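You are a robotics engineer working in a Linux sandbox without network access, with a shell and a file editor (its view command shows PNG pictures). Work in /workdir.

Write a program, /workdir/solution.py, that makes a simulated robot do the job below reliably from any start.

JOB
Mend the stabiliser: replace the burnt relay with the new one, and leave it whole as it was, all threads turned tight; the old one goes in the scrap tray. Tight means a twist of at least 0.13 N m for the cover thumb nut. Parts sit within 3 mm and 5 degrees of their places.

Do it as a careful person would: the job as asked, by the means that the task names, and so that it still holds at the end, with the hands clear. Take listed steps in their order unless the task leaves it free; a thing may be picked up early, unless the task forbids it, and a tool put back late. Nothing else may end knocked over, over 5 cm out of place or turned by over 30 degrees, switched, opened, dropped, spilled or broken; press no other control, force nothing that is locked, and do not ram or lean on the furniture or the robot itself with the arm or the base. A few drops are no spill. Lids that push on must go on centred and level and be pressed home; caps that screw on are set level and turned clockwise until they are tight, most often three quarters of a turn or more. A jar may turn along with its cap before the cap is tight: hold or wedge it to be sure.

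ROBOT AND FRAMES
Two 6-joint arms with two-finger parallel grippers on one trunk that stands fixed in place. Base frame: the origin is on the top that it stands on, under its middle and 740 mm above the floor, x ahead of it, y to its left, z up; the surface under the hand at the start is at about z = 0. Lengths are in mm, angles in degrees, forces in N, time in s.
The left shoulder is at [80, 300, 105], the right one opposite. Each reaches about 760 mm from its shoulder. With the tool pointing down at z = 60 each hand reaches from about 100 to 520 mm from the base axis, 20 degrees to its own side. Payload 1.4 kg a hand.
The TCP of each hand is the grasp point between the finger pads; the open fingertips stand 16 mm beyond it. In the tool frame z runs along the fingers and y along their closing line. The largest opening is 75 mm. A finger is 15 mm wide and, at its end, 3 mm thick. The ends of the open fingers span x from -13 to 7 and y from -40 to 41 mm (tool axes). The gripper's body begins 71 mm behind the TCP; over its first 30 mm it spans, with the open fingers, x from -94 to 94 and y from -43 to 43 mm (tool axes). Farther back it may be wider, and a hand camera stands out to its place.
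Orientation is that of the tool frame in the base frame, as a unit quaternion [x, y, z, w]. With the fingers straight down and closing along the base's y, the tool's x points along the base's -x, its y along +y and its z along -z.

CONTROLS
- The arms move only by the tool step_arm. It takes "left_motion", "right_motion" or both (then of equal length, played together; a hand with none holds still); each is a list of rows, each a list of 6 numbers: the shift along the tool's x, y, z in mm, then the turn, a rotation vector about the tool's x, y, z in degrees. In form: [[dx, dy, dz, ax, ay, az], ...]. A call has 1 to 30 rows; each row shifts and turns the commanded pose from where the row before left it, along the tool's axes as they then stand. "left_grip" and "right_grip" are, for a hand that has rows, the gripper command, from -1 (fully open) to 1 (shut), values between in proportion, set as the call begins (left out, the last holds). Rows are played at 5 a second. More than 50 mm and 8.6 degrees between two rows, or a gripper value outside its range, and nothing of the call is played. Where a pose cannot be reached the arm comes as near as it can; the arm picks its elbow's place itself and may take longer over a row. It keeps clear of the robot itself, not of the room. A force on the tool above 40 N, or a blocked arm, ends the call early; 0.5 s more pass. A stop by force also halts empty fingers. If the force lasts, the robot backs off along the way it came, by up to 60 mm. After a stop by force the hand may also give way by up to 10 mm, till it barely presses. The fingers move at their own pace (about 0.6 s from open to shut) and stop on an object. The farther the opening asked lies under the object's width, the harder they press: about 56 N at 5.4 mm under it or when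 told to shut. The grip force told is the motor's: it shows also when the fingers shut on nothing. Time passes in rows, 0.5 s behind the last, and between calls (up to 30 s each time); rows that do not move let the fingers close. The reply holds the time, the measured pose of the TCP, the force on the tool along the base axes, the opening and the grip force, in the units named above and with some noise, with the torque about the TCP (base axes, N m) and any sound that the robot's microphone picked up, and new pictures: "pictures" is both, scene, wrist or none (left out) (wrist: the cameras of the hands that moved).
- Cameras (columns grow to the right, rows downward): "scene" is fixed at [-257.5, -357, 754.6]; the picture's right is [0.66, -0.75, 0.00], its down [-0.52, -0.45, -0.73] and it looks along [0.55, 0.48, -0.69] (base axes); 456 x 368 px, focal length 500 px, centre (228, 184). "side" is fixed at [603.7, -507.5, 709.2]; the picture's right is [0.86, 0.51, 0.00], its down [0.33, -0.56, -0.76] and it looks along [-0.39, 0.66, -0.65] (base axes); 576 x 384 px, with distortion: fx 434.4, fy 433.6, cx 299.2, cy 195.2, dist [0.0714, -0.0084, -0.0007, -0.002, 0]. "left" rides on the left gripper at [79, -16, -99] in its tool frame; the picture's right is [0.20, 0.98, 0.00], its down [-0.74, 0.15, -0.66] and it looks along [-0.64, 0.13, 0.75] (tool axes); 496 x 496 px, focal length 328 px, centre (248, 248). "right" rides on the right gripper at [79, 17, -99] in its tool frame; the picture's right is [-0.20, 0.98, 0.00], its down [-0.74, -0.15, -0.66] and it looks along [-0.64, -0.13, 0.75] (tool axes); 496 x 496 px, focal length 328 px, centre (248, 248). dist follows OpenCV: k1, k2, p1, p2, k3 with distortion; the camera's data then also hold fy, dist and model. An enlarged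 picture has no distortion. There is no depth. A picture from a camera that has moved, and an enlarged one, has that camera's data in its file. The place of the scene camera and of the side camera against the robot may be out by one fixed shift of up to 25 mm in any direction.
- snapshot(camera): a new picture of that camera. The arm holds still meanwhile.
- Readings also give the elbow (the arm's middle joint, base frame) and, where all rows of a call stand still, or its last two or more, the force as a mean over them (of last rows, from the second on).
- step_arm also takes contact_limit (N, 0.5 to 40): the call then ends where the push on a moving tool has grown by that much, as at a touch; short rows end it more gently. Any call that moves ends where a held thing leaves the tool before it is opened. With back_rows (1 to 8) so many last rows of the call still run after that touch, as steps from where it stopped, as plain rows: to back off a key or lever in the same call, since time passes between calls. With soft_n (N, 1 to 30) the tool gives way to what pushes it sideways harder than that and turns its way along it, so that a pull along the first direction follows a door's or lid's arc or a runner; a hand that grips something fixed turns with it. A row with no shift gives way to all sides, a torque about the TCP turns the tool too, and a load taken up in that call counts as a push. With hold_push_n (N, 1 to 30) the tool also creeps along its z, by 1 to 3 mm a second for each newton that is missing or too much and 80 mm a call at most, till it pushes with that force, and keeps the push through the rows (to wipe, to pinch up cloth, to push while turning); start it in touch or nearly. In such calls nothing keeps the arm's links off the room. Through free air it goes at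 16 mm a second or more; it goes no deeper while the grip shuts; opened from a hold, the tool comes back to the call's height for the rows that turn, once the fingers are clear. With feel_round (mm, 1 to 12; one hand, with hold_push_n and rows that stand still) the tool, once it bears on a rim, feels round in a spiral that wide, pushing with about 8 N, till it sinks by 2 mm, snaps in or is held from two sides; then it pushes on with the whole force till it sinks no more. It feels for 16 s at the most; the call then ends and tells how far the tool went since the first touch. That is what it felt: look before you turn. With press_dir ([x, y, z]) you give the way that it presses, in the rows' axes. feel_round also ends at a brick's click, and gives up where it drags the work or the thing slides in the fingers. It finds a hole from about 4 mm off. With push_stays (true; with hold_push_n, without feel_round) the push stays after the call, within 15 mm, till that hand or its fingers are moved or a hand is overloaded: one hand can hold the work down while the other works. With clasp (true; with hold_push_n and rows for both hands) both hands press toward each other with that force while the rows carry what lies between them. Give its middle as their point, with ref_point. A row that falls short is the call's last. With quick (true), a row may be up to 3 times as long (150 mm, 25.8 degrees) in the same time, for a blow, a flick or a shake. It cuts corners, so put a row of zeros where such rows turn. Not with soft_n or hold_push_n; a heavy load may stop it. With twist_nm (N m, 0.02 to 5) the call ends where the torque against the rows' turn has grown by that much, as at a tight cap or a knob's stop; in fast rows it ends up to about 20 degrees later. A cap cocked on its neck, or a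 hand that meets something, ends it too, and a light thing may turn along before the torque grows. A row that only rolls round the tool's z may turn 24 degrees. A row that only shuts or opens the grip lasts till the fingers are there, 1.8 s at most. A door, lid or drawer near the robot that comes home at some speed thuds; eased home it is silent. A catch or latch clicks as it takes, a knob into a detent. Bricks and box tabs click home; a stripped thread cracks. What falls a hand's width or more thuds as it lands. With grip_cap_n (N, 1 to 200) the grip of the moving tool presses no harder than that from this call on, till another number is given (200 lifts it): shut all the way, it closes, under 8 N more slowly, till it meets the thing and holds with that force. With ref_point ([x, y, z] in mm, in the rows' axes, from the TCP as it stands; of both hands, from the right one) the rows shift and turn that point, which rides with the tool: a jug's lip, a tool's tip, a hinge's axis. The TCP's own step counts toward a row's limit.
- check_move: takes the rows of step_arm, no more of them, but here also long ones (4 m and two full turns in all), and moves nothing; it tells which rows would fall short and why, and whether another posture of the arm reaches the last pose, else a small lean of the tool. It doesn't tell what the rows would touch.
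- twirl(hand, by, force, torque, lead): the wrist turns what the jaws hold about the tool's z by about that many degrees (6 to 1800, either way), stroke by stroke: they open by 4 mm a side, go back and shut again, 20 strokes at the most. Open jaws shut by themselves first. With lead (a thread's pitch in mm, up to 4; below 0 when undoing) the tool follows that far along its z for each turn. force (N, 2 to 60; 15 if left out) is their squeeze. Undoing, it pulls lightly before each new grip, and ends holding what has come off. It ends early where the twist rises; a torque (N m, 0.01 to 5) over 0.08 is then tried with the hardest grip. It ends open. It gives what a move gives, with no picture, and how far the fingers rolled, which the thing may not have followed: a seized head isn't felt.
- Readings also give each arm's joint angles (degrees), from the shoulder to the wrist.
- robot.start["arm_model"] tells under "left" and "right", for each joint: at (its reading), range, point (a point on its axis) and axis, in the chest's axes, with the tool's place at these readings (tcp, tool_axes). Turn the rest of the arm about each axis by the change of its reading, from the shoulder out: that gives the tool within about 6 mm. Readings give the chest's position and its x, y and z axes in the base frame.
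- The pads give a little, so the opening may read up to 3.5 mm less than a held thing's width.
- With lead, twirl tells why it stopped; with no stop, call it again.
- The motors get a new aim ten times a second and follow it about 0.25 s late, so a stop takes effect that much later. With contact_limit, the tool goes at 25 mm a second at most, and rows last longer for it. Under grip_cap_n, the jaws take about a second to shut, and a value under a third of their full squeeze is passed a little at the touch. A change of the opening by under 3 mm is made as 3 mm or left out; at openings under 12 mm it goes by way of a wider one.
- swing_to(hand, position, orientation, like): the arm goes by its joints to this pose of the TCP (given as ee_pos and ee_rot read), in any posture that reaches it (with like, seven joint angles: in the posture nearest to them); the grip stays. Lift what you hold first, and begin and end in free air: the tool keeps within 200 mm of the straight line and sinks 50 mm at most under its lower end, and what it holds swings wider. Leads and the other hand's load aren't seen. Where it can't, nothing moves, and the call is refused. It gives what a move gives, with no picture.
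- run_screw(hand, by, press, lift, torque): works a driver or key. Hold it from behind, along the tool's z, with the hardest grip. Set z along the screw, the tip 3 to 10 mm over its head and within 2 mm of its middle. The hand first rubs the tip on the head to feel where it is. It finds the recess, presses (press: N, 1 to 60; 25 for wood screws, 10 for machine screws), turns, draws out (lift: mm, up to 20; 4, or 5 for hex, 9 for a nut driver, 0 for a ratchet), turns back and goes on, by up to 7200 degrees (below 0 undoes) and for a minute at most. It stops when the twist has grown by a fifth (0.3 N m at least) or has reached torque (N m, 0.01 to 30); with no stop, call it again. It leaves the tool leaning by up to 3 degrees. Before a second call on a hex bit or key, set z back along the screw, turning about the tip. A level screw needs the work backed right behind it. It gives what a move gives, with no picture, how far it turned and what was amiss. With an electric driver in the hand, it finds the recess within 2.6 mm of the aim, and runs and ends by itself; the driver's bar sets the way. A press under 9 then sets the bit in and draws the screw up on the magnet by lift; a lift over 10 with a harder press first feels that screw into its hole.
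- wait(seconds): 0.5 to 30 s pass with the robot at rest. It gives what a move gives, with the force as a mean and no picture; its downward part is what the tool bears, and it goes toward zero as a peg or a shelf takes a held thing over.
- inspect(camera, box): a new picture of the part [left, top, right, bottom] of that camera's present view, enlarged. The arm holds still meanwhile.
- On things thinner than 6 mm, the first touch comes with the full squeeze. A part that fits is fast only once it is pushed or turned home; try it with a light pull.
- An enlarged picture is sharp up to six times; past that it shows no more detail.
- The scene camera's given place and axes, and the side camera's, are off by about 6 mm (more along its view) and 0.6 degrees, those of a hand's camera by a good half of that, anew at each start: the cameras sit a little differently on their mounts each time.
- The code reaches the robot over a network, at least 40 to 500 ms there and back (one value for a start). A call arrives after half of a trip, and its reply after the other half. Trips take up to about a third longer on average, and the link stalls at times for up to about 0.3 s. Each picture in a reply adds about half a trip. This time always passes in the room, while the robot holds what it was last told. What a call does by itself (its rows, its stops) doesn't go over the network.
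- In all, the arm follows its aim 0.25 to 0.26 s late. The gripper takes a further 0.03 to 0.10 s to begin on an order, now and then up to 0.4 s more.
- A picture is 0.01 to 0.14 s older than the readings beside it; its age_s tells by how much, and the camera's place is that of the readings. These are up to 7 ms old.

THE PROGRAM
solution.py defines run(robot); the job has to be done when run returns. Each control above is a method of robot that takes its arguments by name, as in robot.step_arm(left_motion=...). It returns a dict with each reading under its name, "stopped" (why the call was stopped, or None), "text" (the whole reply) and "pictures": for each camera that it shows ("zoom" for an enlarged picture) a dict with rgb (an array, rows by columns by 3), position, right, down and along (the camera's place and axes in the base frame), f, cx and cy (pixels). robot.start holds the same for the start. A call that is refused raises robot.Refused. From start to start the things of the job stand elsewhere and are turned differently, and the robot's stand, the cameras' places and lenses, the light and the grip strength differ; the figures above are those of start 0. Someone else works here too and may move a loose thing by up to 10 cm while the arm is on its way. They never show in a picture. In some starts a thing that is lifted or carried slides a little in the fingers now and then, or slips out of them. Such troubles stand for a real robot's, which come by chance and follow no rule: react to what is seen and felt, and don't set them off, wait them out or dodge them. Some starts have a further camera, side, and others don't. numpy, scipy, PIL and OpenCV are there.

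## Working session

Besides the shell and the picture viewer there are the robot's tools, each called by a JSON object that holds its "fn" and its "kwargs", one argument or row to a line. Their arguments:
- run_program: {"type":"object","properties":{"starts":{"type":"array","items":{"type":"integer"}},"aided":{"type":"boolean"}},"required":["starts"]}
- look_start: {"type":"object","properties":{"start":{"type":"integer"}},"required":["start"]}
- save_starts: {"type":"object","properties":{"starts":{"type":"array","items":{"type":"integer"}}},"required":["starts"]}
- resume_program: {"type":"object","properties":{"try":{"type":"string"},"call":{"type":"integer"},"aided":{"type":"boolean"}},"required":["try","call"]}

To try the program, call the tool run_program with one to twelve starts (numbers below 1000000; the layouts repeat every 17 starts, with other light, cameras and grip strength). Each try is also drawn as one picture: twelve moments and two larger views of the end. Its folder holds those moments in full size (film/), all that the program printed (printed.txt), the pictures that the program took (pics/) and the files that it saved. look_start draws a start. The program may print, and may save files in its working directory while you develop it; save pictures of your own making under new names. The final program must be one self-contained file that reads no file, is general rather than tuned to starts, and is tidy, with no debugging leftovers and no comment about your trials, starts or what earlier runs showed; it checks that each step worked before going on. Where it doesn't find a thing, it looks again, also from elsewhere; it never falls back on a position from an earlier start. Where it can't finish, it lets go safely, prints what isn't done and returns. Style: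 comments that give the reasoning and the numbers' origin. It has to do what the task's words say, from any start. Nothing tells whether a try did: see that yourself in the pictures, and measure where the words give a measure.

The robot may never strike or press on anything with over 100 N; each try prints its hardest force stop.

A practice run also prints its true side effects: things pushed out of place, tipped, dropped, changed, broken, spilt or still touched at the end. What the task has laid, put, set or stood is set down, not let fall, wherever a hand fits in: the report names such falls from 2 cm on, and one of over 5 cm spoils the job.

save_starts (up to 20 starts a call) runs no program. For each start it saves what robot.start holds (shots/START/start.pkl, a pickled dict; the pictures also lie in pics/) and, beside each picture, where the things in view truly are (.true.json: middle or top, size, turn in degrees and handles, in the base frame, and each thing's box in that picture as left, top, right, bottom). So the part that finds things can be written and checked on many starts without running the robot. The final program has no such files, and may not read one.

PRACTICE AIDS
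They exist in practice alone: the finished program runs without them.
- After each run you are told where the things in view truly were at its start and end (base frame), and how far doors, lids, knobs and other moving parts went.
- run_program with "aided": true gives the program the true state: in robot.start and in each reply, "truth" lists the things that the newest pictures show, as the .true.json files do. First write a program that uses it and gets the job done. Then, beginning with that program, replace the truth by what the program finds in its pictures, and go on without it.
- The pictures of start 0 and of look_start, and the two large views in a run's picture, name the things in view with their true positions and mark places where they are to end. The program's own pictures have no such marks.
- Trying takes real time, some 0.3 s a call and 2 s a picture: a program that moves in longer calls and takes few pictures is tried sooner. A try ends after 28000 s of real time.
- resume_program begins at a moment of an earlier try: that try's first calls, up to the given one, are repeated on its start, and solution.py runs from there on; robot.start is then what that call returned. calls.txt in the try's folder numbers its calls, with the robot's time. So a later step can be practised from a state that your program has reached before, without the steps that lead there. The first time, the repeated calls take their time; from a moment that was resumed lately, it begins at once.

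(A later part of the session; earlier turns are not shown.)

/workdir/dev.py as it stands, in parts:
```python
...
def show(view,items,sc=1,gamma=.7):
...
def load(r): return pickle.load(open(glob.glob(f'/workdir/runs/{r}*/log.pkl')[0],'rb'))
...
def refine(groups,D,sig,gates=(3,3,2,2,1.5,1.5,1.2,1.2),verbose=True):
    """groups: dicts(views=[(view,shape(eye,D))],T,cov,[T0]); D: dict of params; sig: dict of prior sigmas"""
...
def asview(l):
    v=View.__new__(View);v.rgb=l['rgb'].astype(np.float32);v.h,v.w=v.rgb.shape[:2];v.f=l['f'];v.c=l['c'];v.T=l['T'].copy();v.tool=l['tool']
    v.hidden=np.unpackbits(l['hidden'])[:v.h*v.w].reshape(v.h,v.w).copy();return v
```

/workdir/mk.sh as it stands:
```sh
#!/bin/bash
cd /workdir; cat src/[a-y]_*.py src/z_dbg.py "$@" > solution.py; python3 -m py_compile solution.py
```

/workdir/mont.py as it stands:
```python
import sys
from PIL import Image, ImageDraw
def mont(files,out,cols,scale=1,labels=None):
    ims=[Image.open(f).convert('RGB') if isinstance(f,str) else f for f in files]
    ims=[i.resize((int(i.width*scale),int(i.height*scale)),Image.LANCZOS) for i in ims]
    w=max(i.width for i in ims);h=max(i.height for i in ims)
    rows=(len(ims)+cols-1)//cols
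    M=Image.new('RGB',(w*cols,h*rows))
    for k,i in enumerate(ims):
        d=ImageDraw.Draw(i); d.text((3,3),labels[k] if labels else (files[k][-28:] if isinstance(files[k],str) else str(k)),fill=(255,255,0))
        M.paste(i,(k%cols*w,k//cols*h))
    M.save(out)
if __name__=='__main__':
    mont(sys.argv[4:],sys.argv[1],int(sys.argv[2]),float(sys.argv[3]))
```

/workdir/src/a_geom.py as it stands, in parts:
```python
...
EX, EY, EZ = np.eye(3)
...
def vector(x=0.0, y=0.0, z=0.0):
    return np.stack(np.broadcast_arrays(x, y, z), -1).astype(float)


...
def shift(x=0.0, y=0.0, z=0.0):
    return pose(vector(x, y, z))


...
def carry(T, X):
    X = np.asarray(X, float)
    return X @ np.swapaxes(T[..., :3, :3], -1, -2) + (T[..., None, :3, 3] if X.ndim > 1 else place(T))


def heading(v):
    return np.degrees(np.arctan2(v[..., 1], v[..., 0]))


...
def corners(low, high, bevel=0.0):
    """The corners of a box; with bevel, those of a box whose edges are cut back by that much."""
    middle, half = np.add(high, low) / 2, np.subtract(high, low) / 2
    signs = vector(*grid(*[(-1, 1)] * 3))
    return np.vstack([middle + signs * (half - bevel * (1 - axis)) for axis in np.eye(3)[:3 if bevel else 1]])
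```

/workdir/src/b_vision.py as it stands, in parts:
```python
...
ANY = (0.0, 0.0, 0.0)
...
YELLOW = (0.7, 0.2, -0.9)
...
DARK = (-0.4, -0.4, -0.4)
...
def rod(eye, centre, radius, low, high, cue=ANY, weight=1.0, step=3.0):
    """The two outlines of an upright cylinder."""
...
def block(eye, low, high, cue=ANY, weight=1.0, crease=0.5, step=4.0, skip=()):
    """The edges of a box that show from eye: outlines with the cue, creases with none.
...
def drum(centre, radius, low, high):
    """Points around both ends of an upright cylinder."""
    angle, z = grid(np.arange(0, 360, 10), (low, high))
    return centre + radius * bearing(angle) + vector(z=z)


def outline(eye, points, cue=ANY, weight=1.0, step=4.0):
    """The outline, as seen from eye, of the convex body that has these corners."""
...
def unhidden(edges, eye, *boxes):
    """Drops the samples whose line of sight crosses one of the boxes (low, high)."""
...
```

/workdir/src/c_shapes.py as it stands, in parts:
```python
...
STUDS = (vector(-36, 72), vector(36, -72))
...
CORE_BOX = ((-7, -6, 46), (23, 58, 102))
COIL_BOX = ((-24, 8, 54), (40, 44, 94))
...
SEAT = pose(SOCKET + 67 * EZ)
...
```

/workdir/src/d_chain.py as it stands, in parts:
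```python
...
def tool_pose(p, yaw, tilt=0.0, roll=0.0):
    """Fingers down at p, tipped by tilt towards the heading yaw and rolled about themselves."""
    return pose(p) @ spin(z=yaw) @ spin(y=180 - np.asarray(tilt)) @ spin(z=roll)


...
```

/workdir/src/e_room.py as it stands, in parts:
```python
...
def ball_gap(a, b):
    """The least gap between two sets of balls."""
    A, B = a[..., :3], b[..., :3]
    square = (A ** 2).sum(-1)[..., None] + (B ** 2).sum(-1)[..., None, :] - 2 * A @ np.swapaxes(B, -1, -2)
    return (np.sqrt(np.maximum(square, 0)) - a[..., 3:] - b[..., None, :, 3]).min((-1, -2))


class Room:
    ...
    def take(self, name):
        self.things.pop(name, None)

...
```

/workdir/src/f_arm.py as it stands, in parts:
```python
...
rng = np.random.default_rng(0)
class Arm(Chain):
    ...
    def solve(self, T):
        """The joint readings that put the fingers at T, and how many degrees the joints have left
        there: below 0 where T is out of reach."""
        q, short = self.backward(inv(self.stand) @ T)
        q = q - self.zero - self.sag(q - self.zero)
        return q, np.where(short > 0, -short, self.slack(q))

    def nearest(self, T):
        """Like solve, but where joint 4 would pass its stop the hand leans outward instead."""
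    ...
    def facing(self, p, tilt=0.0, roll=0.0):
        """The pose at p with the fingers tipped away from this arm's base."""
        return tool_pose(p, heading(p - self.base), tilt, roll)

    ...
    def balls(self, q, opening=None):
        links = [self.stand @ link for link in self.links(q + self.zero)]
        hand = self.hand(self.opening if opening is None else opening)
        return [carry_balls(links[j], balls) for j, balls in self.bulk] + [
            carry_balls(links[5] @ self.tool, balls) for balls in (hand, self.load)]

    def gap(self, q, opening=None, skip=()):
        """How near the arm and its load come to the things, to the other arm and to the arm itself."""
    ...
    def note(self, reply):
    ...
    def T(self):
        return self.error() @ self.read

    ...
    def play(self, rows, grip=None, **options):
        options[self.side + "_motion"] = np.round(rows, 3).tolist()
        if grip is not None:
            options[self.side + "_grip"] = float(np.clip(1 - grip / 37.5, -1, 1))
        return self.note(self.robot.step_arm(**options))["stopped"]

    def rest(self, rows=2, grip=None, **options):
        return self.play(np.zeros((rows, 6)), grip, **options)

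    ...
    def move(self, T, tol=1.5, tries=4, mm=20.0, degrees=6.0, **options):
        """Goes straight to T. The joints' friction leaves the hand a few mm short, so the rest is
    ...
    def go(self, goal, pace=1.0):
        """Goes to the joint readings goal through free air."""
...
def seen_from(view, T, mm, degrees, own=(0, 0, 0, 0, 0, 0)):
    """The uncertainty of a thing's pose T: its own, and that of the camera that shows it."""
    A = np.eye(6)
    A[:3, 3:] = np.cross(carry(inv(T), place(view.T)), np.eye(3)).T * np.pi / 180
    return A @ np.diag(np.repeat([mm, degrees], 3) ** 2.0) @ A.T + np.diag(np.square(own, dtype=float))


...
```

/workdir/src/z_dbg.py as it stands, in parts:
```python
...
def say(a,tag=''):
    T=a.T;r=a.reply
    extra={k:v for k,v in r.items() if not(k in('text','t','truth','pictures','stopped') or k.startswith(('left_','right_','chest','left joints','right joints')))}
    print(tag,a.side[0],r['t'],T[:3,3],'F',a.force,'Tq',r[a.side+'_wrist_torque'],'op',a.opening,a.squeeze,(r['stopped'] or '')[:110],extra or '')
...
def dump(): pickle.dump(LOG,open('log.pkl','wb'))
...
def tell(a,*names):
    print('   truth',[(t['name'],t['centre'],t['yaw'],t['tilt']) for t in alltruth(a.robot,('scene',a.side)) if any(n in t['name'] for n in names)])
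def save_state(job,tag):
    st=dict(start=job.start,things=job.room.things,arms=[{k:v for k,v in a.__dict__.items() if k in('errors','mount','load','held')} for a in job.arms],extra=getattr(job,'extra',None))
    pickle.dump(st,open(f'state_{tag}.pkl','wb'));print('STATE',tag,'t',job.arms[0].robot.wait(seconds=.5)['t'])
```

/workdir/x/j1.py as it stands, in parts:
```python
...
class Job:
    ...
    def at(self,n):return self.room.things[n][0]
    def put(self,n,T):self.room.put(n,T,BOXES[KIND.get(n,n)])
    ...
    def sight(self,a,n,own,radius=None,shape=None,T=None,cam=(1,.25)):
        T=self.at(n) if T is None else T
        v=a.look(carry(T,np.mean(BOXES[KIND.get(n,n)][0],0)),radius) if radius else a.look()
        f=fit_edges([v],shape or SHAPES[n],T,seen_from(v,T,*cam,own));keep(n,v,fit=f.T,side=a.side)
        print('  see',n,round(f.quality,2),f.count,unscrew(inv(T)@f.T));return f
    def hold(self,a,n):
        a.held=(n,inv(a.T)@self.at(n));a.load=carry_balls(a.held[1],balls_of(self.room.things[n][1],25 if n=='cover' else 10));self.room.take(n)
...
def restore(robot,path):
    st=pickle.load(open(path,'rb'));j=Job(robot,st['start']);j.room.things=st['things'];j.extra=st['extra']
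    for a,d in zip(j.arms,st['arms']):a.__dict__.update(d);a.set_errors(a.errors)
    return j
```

{"fn": "resume_program", "kwargs": {
  "try": "014_start9",
  "call": 225,
  "aided": true
}}

```text
start 9: the program ran to its end; ended at 569 s after 61 calls; force stops 0; side effects: wj relay burnt is still touched; picture: runs/015_start9/film.png
truly, at the start (base frame, mm): stabiliser cover middle [253.0, 10.0, 99.0], turned -90.0 degrees; new relay middle [303.0, 280.0, 18.0], turned 1.0 degrees; cover thumb nut middle [289.0, -62.0, 129.0], turned -90.0 degrees; cover thumb nut middle [217.0, 82.0, 129.0], turned -90.0 degrees; scrap top [238.0, -220.0, 4.0], turned -90.0 degrees; scrap tray middle [238.0, -220.0, 13.0], turned -90.0 degrees; relay holder middle [223.0, 210.0, 10.0], turned -90.0 degrees; voltage stabiliser middle [253.0, 10.0, 67.0], turned -90.0 degrees; leaflet middle [601.0, -28.0, 133.0], turned -97.0 degrees
truly, at the end (base frame, mm): stabiliser cover middle [250.0, -514.0, 53.0], turned 132.0 degrees; new relay middle [303.0, 280.0, 18.0], turned 1.0 degrees; cover thumb nut middle [328.0, -300.0, 7.0], turned -52.0 degrees; cover thumb nut middle [201.0, 400.0, 7.0], turned -21.0 degrees; burnt relay middle [241.0, -29.0, 94.0], turned -90.0 degrees; scrap top [238.0, -220.0, 4.0], turned -90.0 degrees; voltage stabiliser middle [253.0, 17.0, 75.0], turned -91.0 degrees; scrap tray middle [238.0, -220.0, 13.0], turned -90.0 degrees; relay holder middle [223.0, 210.0, 10.0], turned -90.0 degrees; leaflet middle [601.0, -28.0, 133.0], turned -97.0 degrees
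 0.1  0.  -0.1]
  see chassis 0.8 294 [-1.   0.3 -0.3  0.1  0.1  0.2]
  see burnt 0.6 67 [-0.6  0.5  0.1  0.3 -0.   0.3]
  see chassis 0.66 195 [-0.5 -0.1  0.6 -0.  -0.1  0.2]
  see burnt 0.89 98 [-0.8 -0.5  0.6 -0.2  0.2  0. ]
  see chassis 0.58 145 [-0.1 -0.5  0.5 -0.  -0.1 -0. ]
  see burnt 0.66 77 [-0.2 -0.7  0.1  0.2 -0.1  0.1]
  see chassis 0.82 279 [-0.3  0.5  0.8  0.1  0.1  0.2]
  see burnt 0.6 81 [-1.8 -0.6  0.7 -0.2 -0.2  0.1]
(array([ 60.6,  18. ,  89.2,  70.2,  88.8, -32. ]), array(17.8)) (array([ 60.5,  18.1,  79.9,  79.4,  88.8, -32.1]), array(8.6)) 6.46224112332335
  see burnt 0.7 78 [-0.5 -0.2 -0.2 -0.1 -0.3  0.2]
at r 546.1 [240.2 -35.5  96. ] F [-3.3 -4.8 -2.3] Tq [0.03, -0.04, 0.02] op 49.7 0.0  
shut r 547.5 [241.6 -35.8  95.9] F [-1.9 -2.7  0.2] Tq [0.01, -0.08, -0.01] op 34.3 57.0  
  see burnt 0.69 37 [-0.  -0.7 -0.9  0.1  0.   0.1]
pull r 549.1 [241.2 -35.6  96.1] F [-2.5 -4.8 -2.8] Tq [0.04, -0.09, 0.02] op 34.3 57.2  
pull r 550.6 [241.1 -35.8  96.2] F [-3.3 -5.5 -5.5] Tq [0.08, -0.13, 0.05] op 34.3 56.9  
pull r 552.0 [241.1 -35.4  96.7] F [-1.2 -2.3 -5.8] Tq [0.02, -0.11, 0.01] op 34.3 57.3  
pull r 553.4 [241.  -35.4  97. ] F [ -1.7  -5.2 -10.7] Tq [0.08, -0.1, 0.02] op 34.3 56.8  
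pull r 554.8 [241.4 -35.   97.4] F [ -2.9  -6.5 -11.4] Tq [0.1, -0.12, 0.01] op 34.3 57.1  
pull r 556.2 [241.4 -34.8  97.6] F [ -2.6  -6.1 -13.5] Tq [0.12, -0.17, 0.01] op 34.3 56.9  
pull r 557.6 [241.4 -34.4  97.9] F [ -2.8  -7.  -16.4] Tq [0.11, -0.19, -0.03] op 34.3 56.9  
pull r 559.1 [241.9 -34.3  98.3] F [ -3.5  -6.4 -17.6] Tq [0.16, -0.22, -0.03] op 34.3 56.9  
pull r 560.5 [241.7 -33.7 100.1] F [ -2.5  -6.8 -19. ] Tq [0.14, -0.19, -0.02] op 34.3 56.9  
pull r 561.9 [241.8 -32.  103.7] F [ -2.3  -5.9 -19.6] Tq [0.09, -0.19, -0.01] op 34.3 57.4  
pull r 563.3 [242.1 -31.2 106.3] F [ -2.7  -5.1 -20.1] Tq [0.09, -0.16, 0.02] op 34.3 57.0  
pull r 564.7 [242.4 -30.6 108.5] F [ -2.3  -4.2 -20.9] Tq [0.01, -0.3, 0.0] op 34.3 56.9  
pull r 566.1 [242.6 -29.7 110.1] F [ -3.2  -4.9 -22.8] Tq [-0.06, -0.3, 0.04] op 34.3 57.4  
pull r 567.6 [242.3 -28.9 111.5] F [ -2.7  -4.6 -22.6] Tq [-0.09, -0.25, 0.06] op 34.3 57.1  
   truth [('stabiliser cover', [250.0, -514.0, 53.0], 132.0, 0), ('new relay', [303.0, 280.0, 18.0], 1.0, 90), ('burnt relay', [242.0, -29.0, 94.0], -90.0, 3), ('voltage stabiliser', [253.0, 17.0, 75.0], -91.0, 5), ('relay holder', [223.0, 210.0, 10.0], -90.0, 0)]
  see burnt 0.69 37 [ 0.1 -0.9 -0.7  0.1 -0.1  0. ]
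STATE pulled t 569.3
```

```bash
cd /workdir && cat > t19.py <<'E'
exec(open('dev.py').read())
L=load('015');ims=[]
for l in L[:16]:
    v=asview(l);ims.append(show(v,[({'chassis':chassis_shape,'burnt':burnt_shape}[l['tag']],l['fit'])]))
mont(ims[:8],'v/a.png',4,.9);mont(ims[8:],'v/b.png',4,.9)
E
python3 t19.py
```

```text
(no output)
```

View /workdir/v/a.png

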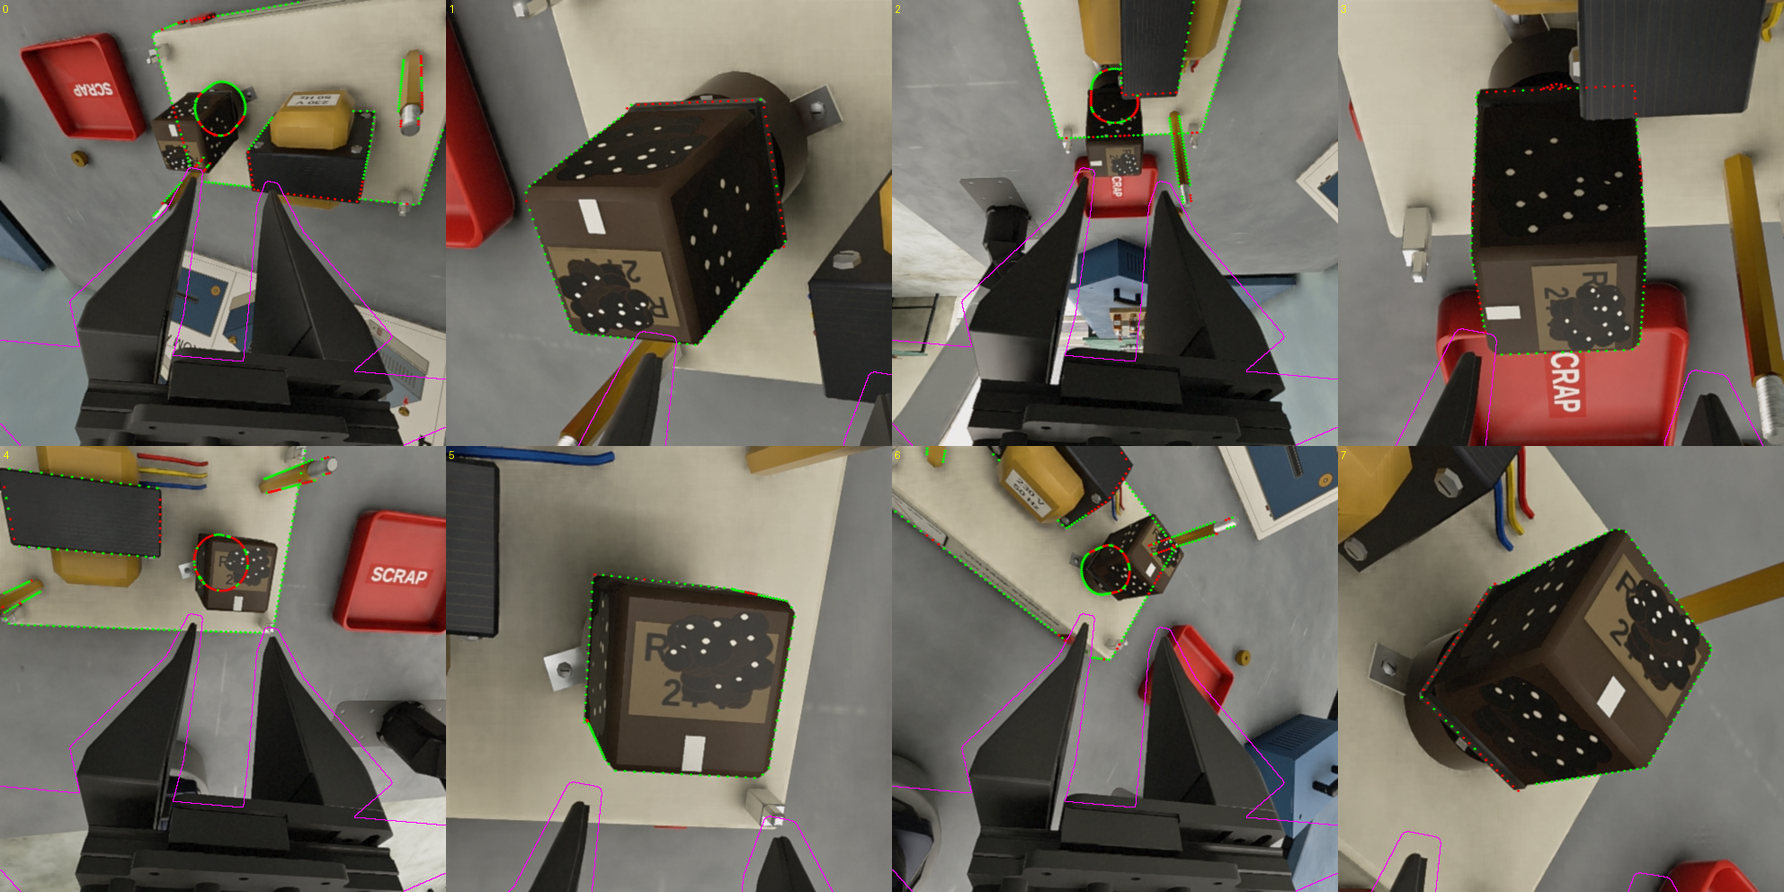

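View /workdir/v/b.png

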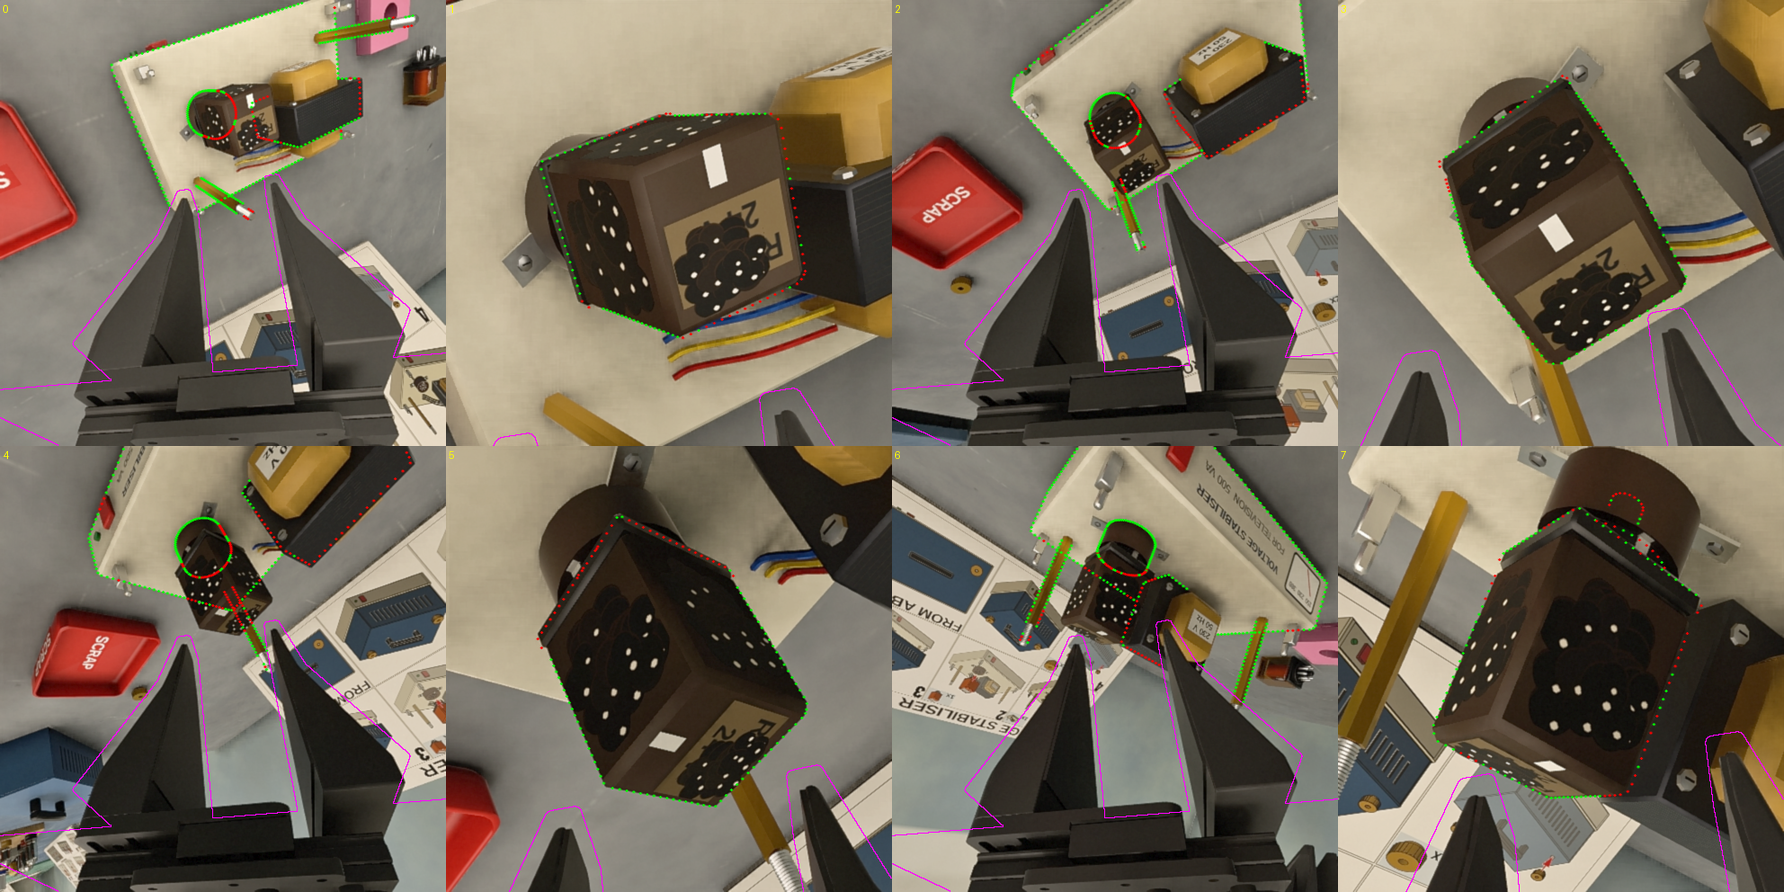

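```bash
cd /workdir && cat > t20.py <<'E'
exec(open('dev.py').read())
L=load('015');G=[]
def shp(eye,D):
    rows=[outline(eye,corners((-D['cx'],-D['cy'],D['cz0']),(D['cx'],D['cy'],D['cz1']),2),ANY),*[rod(eye,s,D['sr'],48,118,YELLOW) for s in STUDS]]
    core=((D['x0'],D['y0'],46),(D['x1'],D['y1'],D['z1']))
    rows=unhidden(np.vstack(rows),eye,CORE_BOX)
    c=block(eye,*core,DARK,1,.5)
    sock=outline(eye,drum(vector(D['sx'],D['sy']),D['r'],46,D['top']),DARK,1,1.5)
    return unhidden(np.vstack([rows,c,sock]),eye,COIL_BOX,((-30,-64,67),(6,-28,115)))
for l in L[:16]:
    if l['tag']=='chassis':
        v=asview(l);G.append(dict(views=[(v,shp)],T=l['fit'],cov=seen_from(v,l['fit'],.5,.15,[.3,.3,.3,.1,.1,.1])))
D=dict(cx=64,cy=96,cz0=6,cz1=46,sr=3.9,x0=-7,x1=23,y0=-6,y1=58,z1=102,sx=-12,sy=-46,r=17,top=62)
D=refine(G,D,{k:2 for k in D},gates=(5,5,4,3,3,2,2,1.5,1.2))
mont([show(g['views'][0][0],[(lambda e:shp(e,D),g['T'])]) for g in G],'v/a.png',4,.9)
E
python3 t20.py
cat > x/e10.py <<'E'
def run(robot):
  try:
    j=restore(robot,'/workdir/runs/014_start9/state_open.pkl');S=j.at('chassis');j.put('burnt',S@SEAT)
    a,b=j.R,j.L
    G=S@SEAT@tool_pose([0,0,30],90,25,0)@shift(z=-3)
    a.rest(1,grip=50);a.go(a.nearest(shift(z=45)@G));j.sight(a,'burnt',[.5,.5,.5,.3,.3,.5],50)
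    a.move(G,tol=.8);say(a,'at');a.rest(3,grip=0,grip_cap_n=200);say(a,'shut');j.hold(a,'burnt');T0=a.T
    tip=carry(S,[8,20,102]);P=b.facing(tip,40)@shift(z=-16)
    b.rest(1,grip=0);q=b.nearest(shift(z=10)@P);print(b.solve(P),b.gap(q,0),b.gap(q,0,('chassis',)))
    b.go(b.nearest(shift(z=25)@P));b.move(shift(z=8)@P);say(b,'over')
    down=lambda arm,d:np.r_[arm.T[:3,:3].T@[0,0,-d],0,0,0]
    for k in range(10):
        b.play([down(b,4)]*2+[[0]*6]*2);say(b,'press')
        if b.force[2]>25:break
    for k in range(14):
        a.play([down(a,-4)]*2+[[0]*6]*2);say(a,'pull');b.note(a.reply);print('   ',b.force,b.T[:3,3])
        if a.T[2,3]-T0[2,3]>20:break
    tell(a,'relay','stabiliser');j.sight(a,'burnt',[1,1,1,1,1,1],50,T=a.T@a.held[1])
    save_state(j,'pulled')
  finally: dump()
E
./mk.sh x/j1.py x/e10.py
```

```text
rms 0.221 cx=64.04(0.08) cy=96.02(0.11) cz0=5.77(0.24) cz1=46.09(0.22) sr=3.94(0.05) x0=-6.63(0.12) x1=22.65(0.12) y0=-6.81(0.11) y1=58.41(0.15) z1=103.39(0.19) sx=-12.15(0.13) sy=-46.10(0.10) r=16.84(0.09) top=62.13(1.49)
```

{"fn": "resume_program", "kwargs": {
  "try": "014_start9",
  "call": 225,
  "aided": true
}}

```text
start 9: the program ran to its end; ended at 533 s after 42 calls; force stops 0; side effects: wj relay burnt is still touched; picture: runs/016_start9/film.png
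truly, at the start (base frame, mm): stabiliser cover middle [253.0, 10.0, 99.0], turned -90.0 degrees; new relay middle [303.0, 280.0, 18.0], turned 1.0 degrees; cover thumb nut middle [289.0, -62.0, 129.0], turned -90.0 degrees; cover thumb nut middle [217.0, 82.0, 129.0], turned -90.0 degrees; scrap top [238.0, -220.0, 4.0], turned -90.0 degrees; scrap tray middle [238.0, -220.0, 13.0], turned -90.0 degrees; relay holder middle [223.0, 210.0, 10.0], turned -90.0 degrees; voltage stabiliser middle [253.0, 10.0, 67.0], turned -90.0 degrees; leaflet middle [601.0, -28.0, 133.0], turned -97.0 degrees
truly, at the end (base frame, mm): stabiliser cover middle [250.0, -514.0, 53.0], turned 132.0 degrees; new relay middle [303.0, 280.0, 18.0], turned 1.0 degrees; cover thumb nut middle [328.0, -300.0, 7.0], turned -52.0 degrees; cover thumb nut middle [201.0, 400.0, 7.0], turned -21.0 degrees; burnt relay middle [241.0, -36.0, 81.0], turned -90.0 degrees; scrap top [238.0, -220.0, 4.0], turned -90.0 degrees; voltage stabiliser middle [253.0, 10.0, 67.0], turned -90.0 degrees; scrap tray middle [238.0, -220.0, 13.0], turned -90.0 degrees; relay holder middle [223.0, 210.0, 10.0], turned -90.0 degrees; leaflet middle [601.0, -28.0, 133.0], turned -97.0 degrees
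 98.2] F [-0.9 -0.6 -0.3] Tq [0.3, -0.13, -0.11] op 34.3 57.0  {'right hand out of reach, approached as far as the arm can': 'row 1 (row 1: the arm would meet the other arm; short by 3.0 mm and 0.0 degrees)'}
    [1.3 4.3 6.3] [265.6  44.1 144.1]
pull r 526.4 [242.1 -37.1  98.2] F [-0.1 -1.1 -0.4] Tq [0.34, -0.08, -0.11] op 34.3 56.8  {'right hand out of reach, approached as far as the arm can': 'row 1 (row 1: the arm would meet the other arm; short by 5.0 mm and 0.0 degrees)'}
    [1.2 4.3 6.4] [265.6  44.1 144.1]
pull r 527.2 [242.1 -37.1  98.2] F [-0.4  0.7  0.8] Tq [0.31, -0.08, -0.17] op 34.3 56.6  {'right hand out of reach, approached as far as the arm can': 'row 1 (row 1: the arm would meet the other arm; short by 4.0 mm and 0.0 degrees)'}
    [2.  4.3 5.9] [265.6  44.  144.1]
pull r 528.0 [242.1 -37.1  98.2] F [-0.9 -0.7  0.7] Tq [0.3, -0.06, -0.1] op 34.3 56.7  {'right hand out of reach, approached as far as the arm can': 'row 1 (row 1: the arm would meet the other arm; short by 4.0 mm and 0.0 degrees)'}
    [1.7 4.8 5.6] [265.6  44.  144.1]
pull r 528.9 [242.1 -37.1  98.2] F [-1.  -0.4  0.9] Tq [0.32, -0.09, -0.12] op 34.3 57.2  {'right hand out of reach, approached as far as the arm can': 'row 1 (row 1: the arm would meet the other arm; short by 4.0 mm and 0.0 degrees)'}
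    [2.1 4.1 5.6] [265.6  44.  144.1]
pull r 529.7 [242.1 -37.1  98.2] F [-0.7 -1.1 -0.7] Tq [0.3, -0.11, -0.15] op 34.3 56.3  {'right hand out of reach, approached as far as the arm can': 'row 1 (row 1: the arm would meet the other arm; short by 4.0 mm and 0.0 degrees)'}
    [0.8 5.1 6.2] [265.6  44.  144.1]
pull r 530.5 [242.1 -37.   98.3] F [-1.1 -0.5  0.3] Tq [0.29, -0.06, -0.12] op 34.3 56.4  {'right hand out of reach, approached as far as the arm can': 'row 1 (row 1: the arm would meet the other arm; short by 4.0 mm and 0.0 degrees)'}
    [1.1 5.2 6.3] [265.7  43.9 144.1]
pull r 531.3 [242.1 -37.   98.3] F [ 0.1  0.1 -0.6] Tq [0.32, -0.07, -0.15] op 34.3 56.9  {'right hand out of reach, approached as far as the arm can': 'row 1 (row 1: the arm would meet the other arm; short by 4.0 mm and 0.0 degrees)'}
    [1.4 4.5 6. ] [265.7  43.9 144.1]
   truth [('stabiliser cover', [250.0, -514.0, 53.0], 132.0, 0), ('new relay', [303.0, 280.0, 18.0], 1.0, 90), ('burnt relay', [241.0, -36.0, 81.0], -90.0, 1), ('voltage stabiliser', [253.0, 10.0, 67.0], -90.0, 0), ('relay holder', [223.0, 210.0, 10.0], -90.0, 0)]
  see burnt 0.68 41 [ 0.5 -0.1 -0.5 -0.1  0.2  0.1]
STATE pulled t 532.9
```

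```bash
cd /workdir && head -24 runs/016_start9/printed.txt | cut -c1-330
```

```text
  see burnt 0.68 89 [-0.9  0.7 -0.5 -0.   0.2  0.3]
at r 502.2 [242.  -37.   98.2] F [-1.6 -0.8 -0.3] Tq [-0.01, -0.03, -0.03] op 49.7 0.0  
shut r 503.6 [242.2 -37.   98.2] F [-0.8  1.  -0.2] Tq [-0.04, -0.01, -0.07] op 34.3 56.4  
(array([ 52.3, -12.5, 124.2,  29.5,  89.3,  -3.8]), array(50.8)) -17.815362043396842 -17.815362043396842
over l 511.7 [264.8  44.2 144. ] F [1.  5.6 7.1] Tq [-0.34, 0.12, 0.0] op 0.0 1.0  {'left hand out of reach, approached as far as the arm can': 'row 1 (row 1: the arm would meet the other arm; short by 11.0 mm and 1.0 degrees)'}
press l 512.5 [264.9  44.2 144. ] F [2.3 5.5 6.9] Tq [-0.35, 0.12, 0.01] op 0.0 0.7  {'left hand out of reach, approached as far as the arm can': 'row 1 (row 1: the arm would meet the other arm; short by 3.0 mm and 0.0 degrees)'}
press l 513.3 [264.9  44.2 144. ] F [1.6 5.3 7.4] Tq [-0.33, 0.11, 0.03] op 0.0 1.0  {'left hand out of reach, approached as far as the arm can': 'row 1 (row 1: the arm would meet the other arm; short by 4.0 mm and 0.0 degrees)'}
press l 514.1 [264.9  44.1 144. ] F [1.2 4.8 6.3] Tq [-0.34, 0.11, 0.02] op 0.0 0.8  {'left hand out of reach, approached as far as the arm can': 'row 1 (row 1: the arm would meet the other arm; short by 4.0 mm and 0.0 degrees)'}
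press l 515.0 [265.   44.1 144. ] F [1.3 4.9 6.3] Tq [-0.34, 0.13, 0.0] op 0.0 0.7  {'left hand out of reach, approached as far as the arm can': 'row 1 (row 1: the arm would meet the other arm; short by 4.0 mm and 0.0 degrees)'}
press l 515.8 [265.   44.1 144. ] F [1.3 3.9 6.3] Tq [-0.29, 0.15, -0.01] op 0.0 0.7  {'left hand out of reach, approached as far as the arm can': 'row 1 (row 1: the arm would meet the other arm; short by 4.0 mm and 0.0 degrees)'}
press l 516.6 [265.   44.1 144. ] F [0.8 5.  6.5] Tq [-0.33, 0.1, 0.0] op 0.0 1.0  {'left hand out of reach, approached as far as the arm can': 'row 1 (row 1: the arm would meet the other arm; short by 4.0 mm and 0.0 degrees)'}
press l 517.4 [265.   44.1 144. ] F [1.1 5.2 6.8] Tq [-0.34, 0.14, 0.01] op 0.0 1.4  {'left hand out of reach, approached as far as the arm can': 'row 1 (row 1: the arm would meet the other arm; short by 4.0 mm and 0.0 degrees)'}
press l 518.2 [265.1  44.  144. ] F [0.8 4.5 6.9] Tq [-0.34, 0.13, 0.0] op 0.0 1.5  {'left hand out of reach, approached as far as the arm can': 'row 1 (row 1: the arm would meet the other arm; short by 5.0 mm and 0.0 degrees)'}
press l 519.0 [265.1  44.  143.9] F [1.  4.1 7.4] Tq [-0.34, 0.1, 0.01] op 0.0 1.2  {'left hand out of reach, approached as far as the arm can': 'row 1 (row 1: the arm would meet the other arm; short by 4.0 mm and 0.0 degrees)'}
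press l 519.9 [265.1  44.  143.9] F [1.2 5.4 6.9] Tq [-0.31, 0.11, 0.03] op 0.0 0.8  {'left hand out of reach, approached as far as the arm can': 'row 1 (row 1: the arm would meet the other arm; short by 4.0 mm and 0.0 degrees)'}
pull r 520.7 [242.2 -37.1  98.2] F [-0.8 -0.5  0.1] Tq [0.31, -0.13, -0.13] op 34.3 57.0  {'right hand out of reach, approached as far as the arm can': 'row 1 (row 1: the arm would meet the other arm; short by 4.0 mm and 0.0 degrees)'}
    [1.7 4.7 6. ] [265.1  44.  143.9]
pull r 521.5 [242.2 -37.1  98.2] F [ 0.2  0.2 -0.5] Tq [0.3, -0.1, -0.15] op 34.3 57.0  {'right hand out of reach, approached as far as the arm can': 'row 1 (row 1: the arm would meet the other arm; short by 3.0 mm and 0.0 degrees)'}
    [1.7 4.8 6.7] [265.1  44.  143.9]
pull r 522.3 [242.2 -37.1  98.2] F [-0.8 -0.4 -0.4] Tq [0.33, -0.07, -0.12] op 34.3 57.1  {'right hand out of reach, approached as far as the arm can': 'row 1 (row 1: the arm would meet the other arm; short by 4.0 mm and 0.0 degrees)'}
    [3.  4.3 5.7] [265.2  43.9 143.9]
pull r 523.1 [242.1 -37.1  98.2] F [-0.5 -2.3  0.2] Tq [0.31, -0.08, -0.12] op 34.3 56.4  {'right hand out of reach, approached as far as the arm can': 'row 1 (row 1: the arm would meet the other arm; short by 4.0 mm and 0.0 degrees)'}
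    [0.8 5.  7.2] [265.2  43.9 143.9]
pull r 524.0 [242.1 -37.1  98.2] F [-0.6  0.  -0.2] Tq [0.32, -0.09, -0.11] op 34.3 56.8  {'right hand out of reach, approached as far as the arm can': 'row 1 (row 1: the arm would meet the other arm; short by 5.0 mm and 0.0 degrees)'}
```

View /workdir/runs/016_start9/film.png

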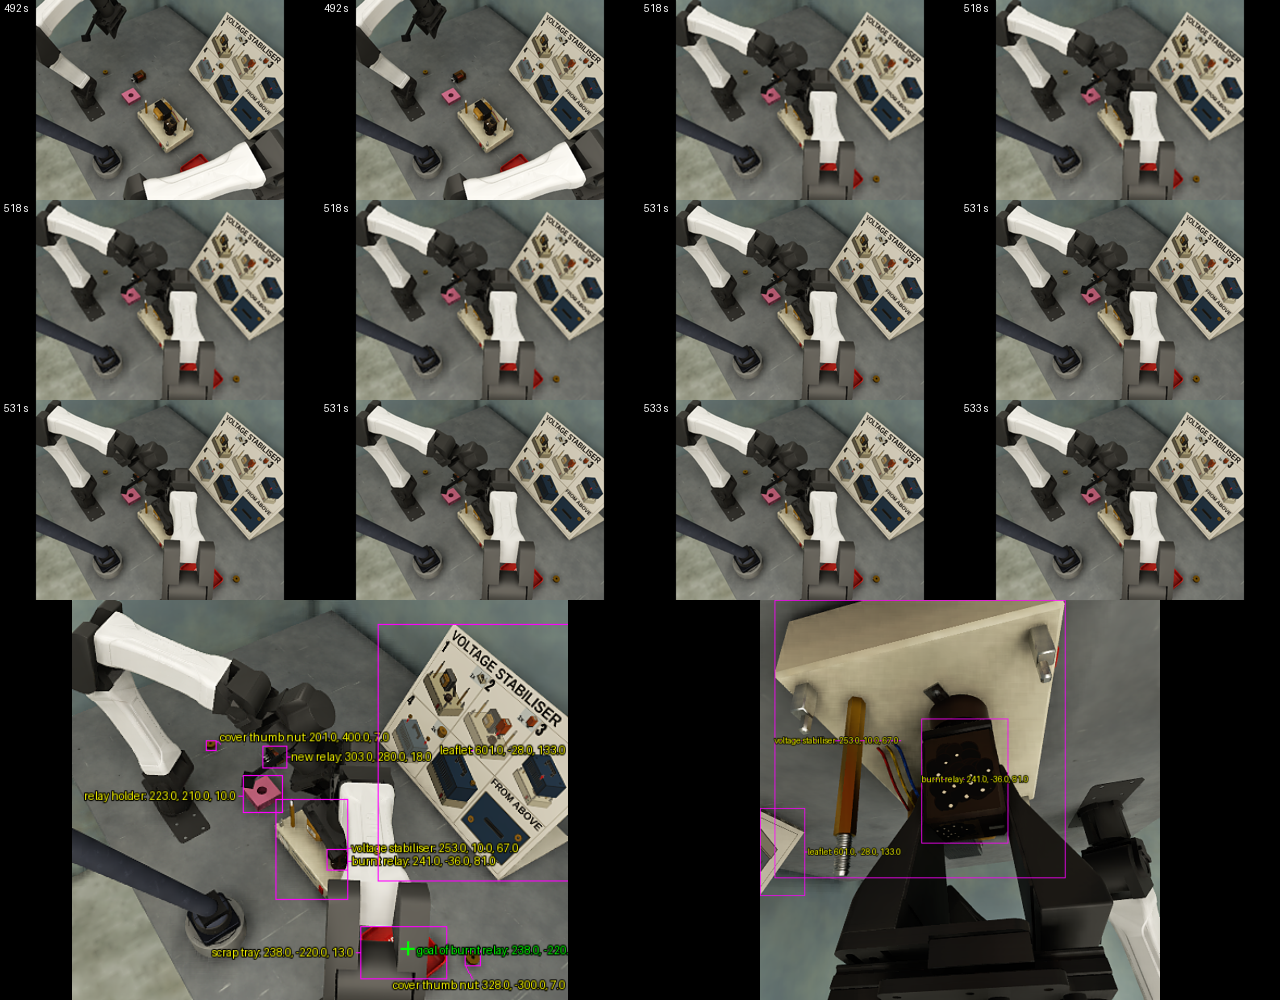

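```bash
cd /workdir && sed -i 's/^CORE_BOX = .*/CORE_BOX = ((-6.6, -6.7, 46), (22.6, 58.5, 103.4))/' src/c_shapes.py && cat > off.py <<'E'
exec(open('/workdir/dev.py').read());exec(open('/workdir/src/z_dbg.py').read());exec(open('/workdir/x/j1.py').read())
class Fake:
    def __init__(s,start):s.start=start
def offline(path):
    st=pickle.load(open(path,'rb'));return restore(Fake(st['start']),path)
E
cat > t21.py <<'E'
exec(open('off.py').read())
j=offline('runs/014_start9/state_open.pkl');S0=j.at('chassis');a,b=j.R,j.L
G=S0@SEAT@tool_pose([0,0,30],90,25,0)@shift(z=-3);a.q=a.nearest(G);a.opening=34
P=b.facing(carry(S0,[8,20,102]),40);P[:3,3]=[264.9,44.2,144];print('gap at block',b.gap(b.nearest(P),0)+10)
for n in('cover','nut0','nut1','relay','leaflet','back'):j.room.take(n)
for xy in[(253,10),(203,60),(253,-90),(203,10)]:
    S=shift(*xy);j.put('chassis',S);j.put('holder',S@shift(-30,200));j.put('tray',S@shift(-15,-230));j.put('burnt',S@SEAT)
    t0=time.time();N=20000
    x,y,dyaw,tilt,roll=rng.uniform([-56,-88,-50,15,-115],[56,58,50,70,115],(N,5)).T
    oncore=(x>-3)&(x<19)&(y>-3)
    tip=carry(S,vector(x,y,np.where(oncore,103.4,46)));P=tool_pose(tip+7*EZ,heading(tip-b.base)+dyaw,tilt,roll)@shift(z=-16)
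    q,sl=b.solve(P);ok=np.flatnonzero(sl>15);ok=ok[b.gap(q[ok],0,('arms',))>2.5]
    W,Pf=29,25
    Fy=(80*(W+Pf)-10*W-Pf*y)/126;Fx=(50*(W+Pf)-4*W-Pf*x)/62;Fx2=(50*(W+Pf)+4*W+Pf*x)/38;F=np.minimum(np.minimum(Fx,Fy),Fx2)
    B=np.concatenate(b.balls(q[ok],0)[:4],-2);print(xy,len(ok),time.time()-t0)
    for k in range(4):
      for beta in(-60,-45,-30,30,45,60):
        G=S@SEAT@tool_pose([0,0,30],90*k,beta,0)@shift(z=-3);qa,s=a.solve(shift(z=[0,30,60])@G)
        if s.min()<8 or a.gap(qa[0],50,('arms','burnt'))<3:continue
        A=np.concatenate(a.balls(qa,35)[:4],-2).reshape(-1,4);g=ball_gap(B,A)
        out=[]
        for m in(10,25,40):
            c=ok[g>m]
            if len(c):i=c[F[c].argmax()];out.append(f'm{m}: F={F[i]:.0f} ({x[i]:.0f},{y[i]:.0f}) dy{dyaw[i]:.0f} t{tilt[i]:.0f} r{roll[i]:.0f}')
        print('  ',k,beta,round(s.min()),' | '.join(out))
E
python3 t21.py
```

```text
gap at block -1.823245970545436
(253, 10) 2792 0.8206980228424072
   0 30 21 m10: F=32 (13,-2) dy-46 t56 r-88 | m25: F=31 (18,7) dy0 t62 r-67 | m40: F=28 (18,22) dy-8 t69 r-32
   0 45 28 m10: F=32 (13,-2) dy-46 t56 r-88 | m25: F=31 (17,3) dy-39 t55 r-90 | m40: F=29 (18,17) dy-18 t66 r-29
   0 60 31 m10: F=32 (13,-2) dy-46 t56 r-88 | m25: F=32 (17,-1) dy-30 t66 r-103 | m40: F=29 (15,14) dy-50 t53 r-68
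   1 30 32 m10: F=48 (-24,-81) dy28 t66 r86 | m25: F=47 (-41,-87) dy49 t62 r92 | m40: F=34 (-45,-10) dy24 t63 r85
   2 -60 24 m10: F=33 (6,-3) dy-28 t18 r-111 | m25: F=32 (18,-2) dy-39 t59 r34 | m40: F=29 (15,14) dy-50 t53 r-68
   2 -45 19 m10: F=33 (-3,-3) dy-13 t24 r-53 | m25: F=32 (18,-2) dy-39 t59 r34 | m40: F=29 (15,14) dy-50 t53 r-68
   2 -30 13 m10: F=32 (10,-2) dy-24 t43 r-20 | m25: F=32 (17,-1) dy-30 t66 r-103 | m40: F=29 (15,14) dy-50 t53 r-68
(203, 60) 2293 0.6127901077270508
   0 30 14 m10: F=33 (11,-3) dy-38 t47 r-84 | m25: F=32 (16,2) dy-35 t67 r-40 | m40: F=28 (18,20) dy-50 t52 r-89
   0 45 17 m10: F=33 (11,-3) dy-38 t47 r-84 | m25: F=32 (15,-0) dy-37 t69 r-33 | m40: F=29 (16,18) dy-41 t69 r-24
   0 60 16 m10: F=33 (-1,-3) dy-35 t53 r-20 | m25: F=32 (12,-2) dy-38 t58 r-29 | m40: F=29 (16,15) dy-31 t65 r-28
   1 30 36 m10: F=42 (-46,-51) dy9 t44 r107 | m25: F=39 (-53,-34) dy10 t54 r74 | m40: F=33 (-54,-7) dy27 t46 r105
   2 -45 19 m10: F=33 (-2,-3) dy-48 t24 r-92 | m25: F=32 (16,-2) dy-27 t54 r-11 | m40: F=29 (16,15) dy-31 t65 r-28
   2 -30 16 m10: F=33 (-2,-3) dy-48 t24 r-92 | m25: F=32 (12,-2) dy-38 t58 r-29 | m40: F=29 (16,15) dy-31 t65 r-28
(253, -90) 2828 0.7384412288665771
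   0 30 24 m10: F=36 (-42,-23) dy6 t66 r106 | m25: F=35 (-52,-15) dy-8 t69 r80 | m40: F=30 (-48,12) dy1 t64 r95
   0 45 31 m10: F=36 (-50,-20) dy-12 t62 r69 | m25: F=31 (-37,3) dy6 t67 r100 | m40: F=29 (-54,15) dy-12 t69 r58
   0 60 31 m10: F=35 (-52,-15) dy-8 t69 r80 | m25: F=32 (13,-2) dy-50 t59 r-79 | m40: F=29 (19,13) dy-31 t68 r-53
   1 30 22 m10: F=49 (-37,-85) dy40 t56 r75 | m25: F=49 (-37,-84) dy36 t69 r74 | m40: F=39 (-53,-81) dy50 t68 r73
   2 -60 22 m10: F=32 (17,-3) dy-40 t34 r-49 | m25: F=32 (17,-3) dy-40 t34 r-49 | m40: F=29 (19,13) dy-31 t68 r-53
   2 -45 14 m10: F=32 (17,-3) dy-40 t34 r-49 | m25: F=32 (17,-3) dy-40 t34 r-49 | m40: F=29 (19,13) dy-31 t68 r-53
(203, 10) 2360 0.6361854076385498
   0 30 16 m10: F=32 (5,-2) dy-14 t48 r-68 | m25: F=31 (15,3) dy-37 t68 r-47 | m40: F=27 (15,23) dy-14 t63 r-53
   0 45 18 m10: F=33 (23,-56) dy-48 t50 r-46 | m25: F=32 (9,2) dy-41 t66 r-40 | m40: F=28 (13,18) dy-30 t70 r-50
   0 60 17 m10: F=33 (23,-56) dy-48 t50 r-46 | m25: F=32 (15,-0) dy-50 t37 r-114 | m40: F=29 (15,17) dy-37 t51 r-27
   1 30 34 m10: F=45 (-36,-65) dy31 t56 r62 | m25: F=37 (-55,-24) dy-1 t51 r78 | m40: F=30 (-54,10) dy28 t66 r27
   2 -45 19 m10: F=33 (23,-56) dy-48 t50 r-46 | m25: F=32 (17,-3) dy-22 t36 r-59 | m40: F=29 (18,13) dy-29 t47 r-69
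   2 -30 17 m10: F=33 (23,-56) dy-48 t50 r-46 | m25: F=32 (17,-3) dy-22 t36 r-59 | m40: F=29 (13,14) dy-46 t64 r-47
```

```bash
cd /workdir && cat > x/e10.py <<'E'
def run(robot):
  try:
    j=restore(robot,'/workdir/runs/014_start9/state_open.pkl');S=j.at('chassis');j.put('burnt',S@SEAT);j.put('chassis',S)
    a,b=j.R,j.L
    G=S@SEAT@tool_pose([0,0,30],90,30,0)@shift(z=-3)
    N=20000
    x,y,dyaw,tilt,roll=rng.uniform([-56,-88,-50,15,-115],[56,58,50,70,115],(N,5)).T
    oncore=(x>-3)&(x<19)&(y>-3)
    tip=carry(S,vector(x,y,np.where(oncore,103.4,46)));P=tool_pose(tip+7*EZ,heading(tip-b.base)+dyaw,tilt,roll)@shift(z=-16)
    q,sl=b.solve(P);ok=np.flatnonzero(sl>15);ok=ok[b.gap(q[ok],0,('arms',))>2.5]
    W,Pf=29,25
    Fy=(80*(W+Pf)-10*W-Pf*y)/126;Fx=(50*(W+Pf)-4*W-Pf*x)/62;Fx2=(50*(W+Pf)+4*W+Pf*x)/38;F=np.minimum(np.minimum(Fx,Fy),Fx2)
    A=np.concatenate(a.balls(a.solve(shift(z=[0,30,60])@G)[0],35)[:4],-2).reshape(-1,4)
    ok=ok[ball_gap(np.concatenate(b.balls(q[ok],0)[:4],-2),A)>27];i=ok[F[ok].argmax()];P=P[i];print(x[i],y[i],dyaw[i],tilt[i],roll[i],F[i])
    a.rest(1,grip=50);a.go(a.nearest(shift(z=45)@G));j.sight(a,'burnt',[.5,.5,.5,.3,.3,.5],50)
    a.move(G,tol=.8);say(a,'at');a.rest(3,grip=0,grip_cap_n=200);say(a,'shut');j.hold(a,'burnt');T0=a.T
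    b.rest(1,grip=0);b.go(b.nearest(P@shift(z=-30)));b.move(P);say(b,'over')
    down=lambda arm,d:np.r_[arm.T[:3,:3].T@[0,0,-d],0,0,0]
    for k in range(12):
        b.play([down(b,4)]*2+[[0]*6]*2);say(b,'press')
        if b.force[2]>22:break
    for k in range(14):
        a.play([down(a,-4)]*2+[[0]*6]*2);say(a,'pull');b.note(a.reply);print('   ',b.force,b.T[:3,3])
        if a.T[2,3]-T0[2,3]>20:break
    tell(a,'relay','stabiliser');j.sight(a,'burnt',[1,1,1,1,1,1],50,T=a.T@a.held[1])
    save_state(j,'pulled')
  finally: dump()
E
./mk.sh x/j1.py x/e10.py
```

```text
(no output)
```

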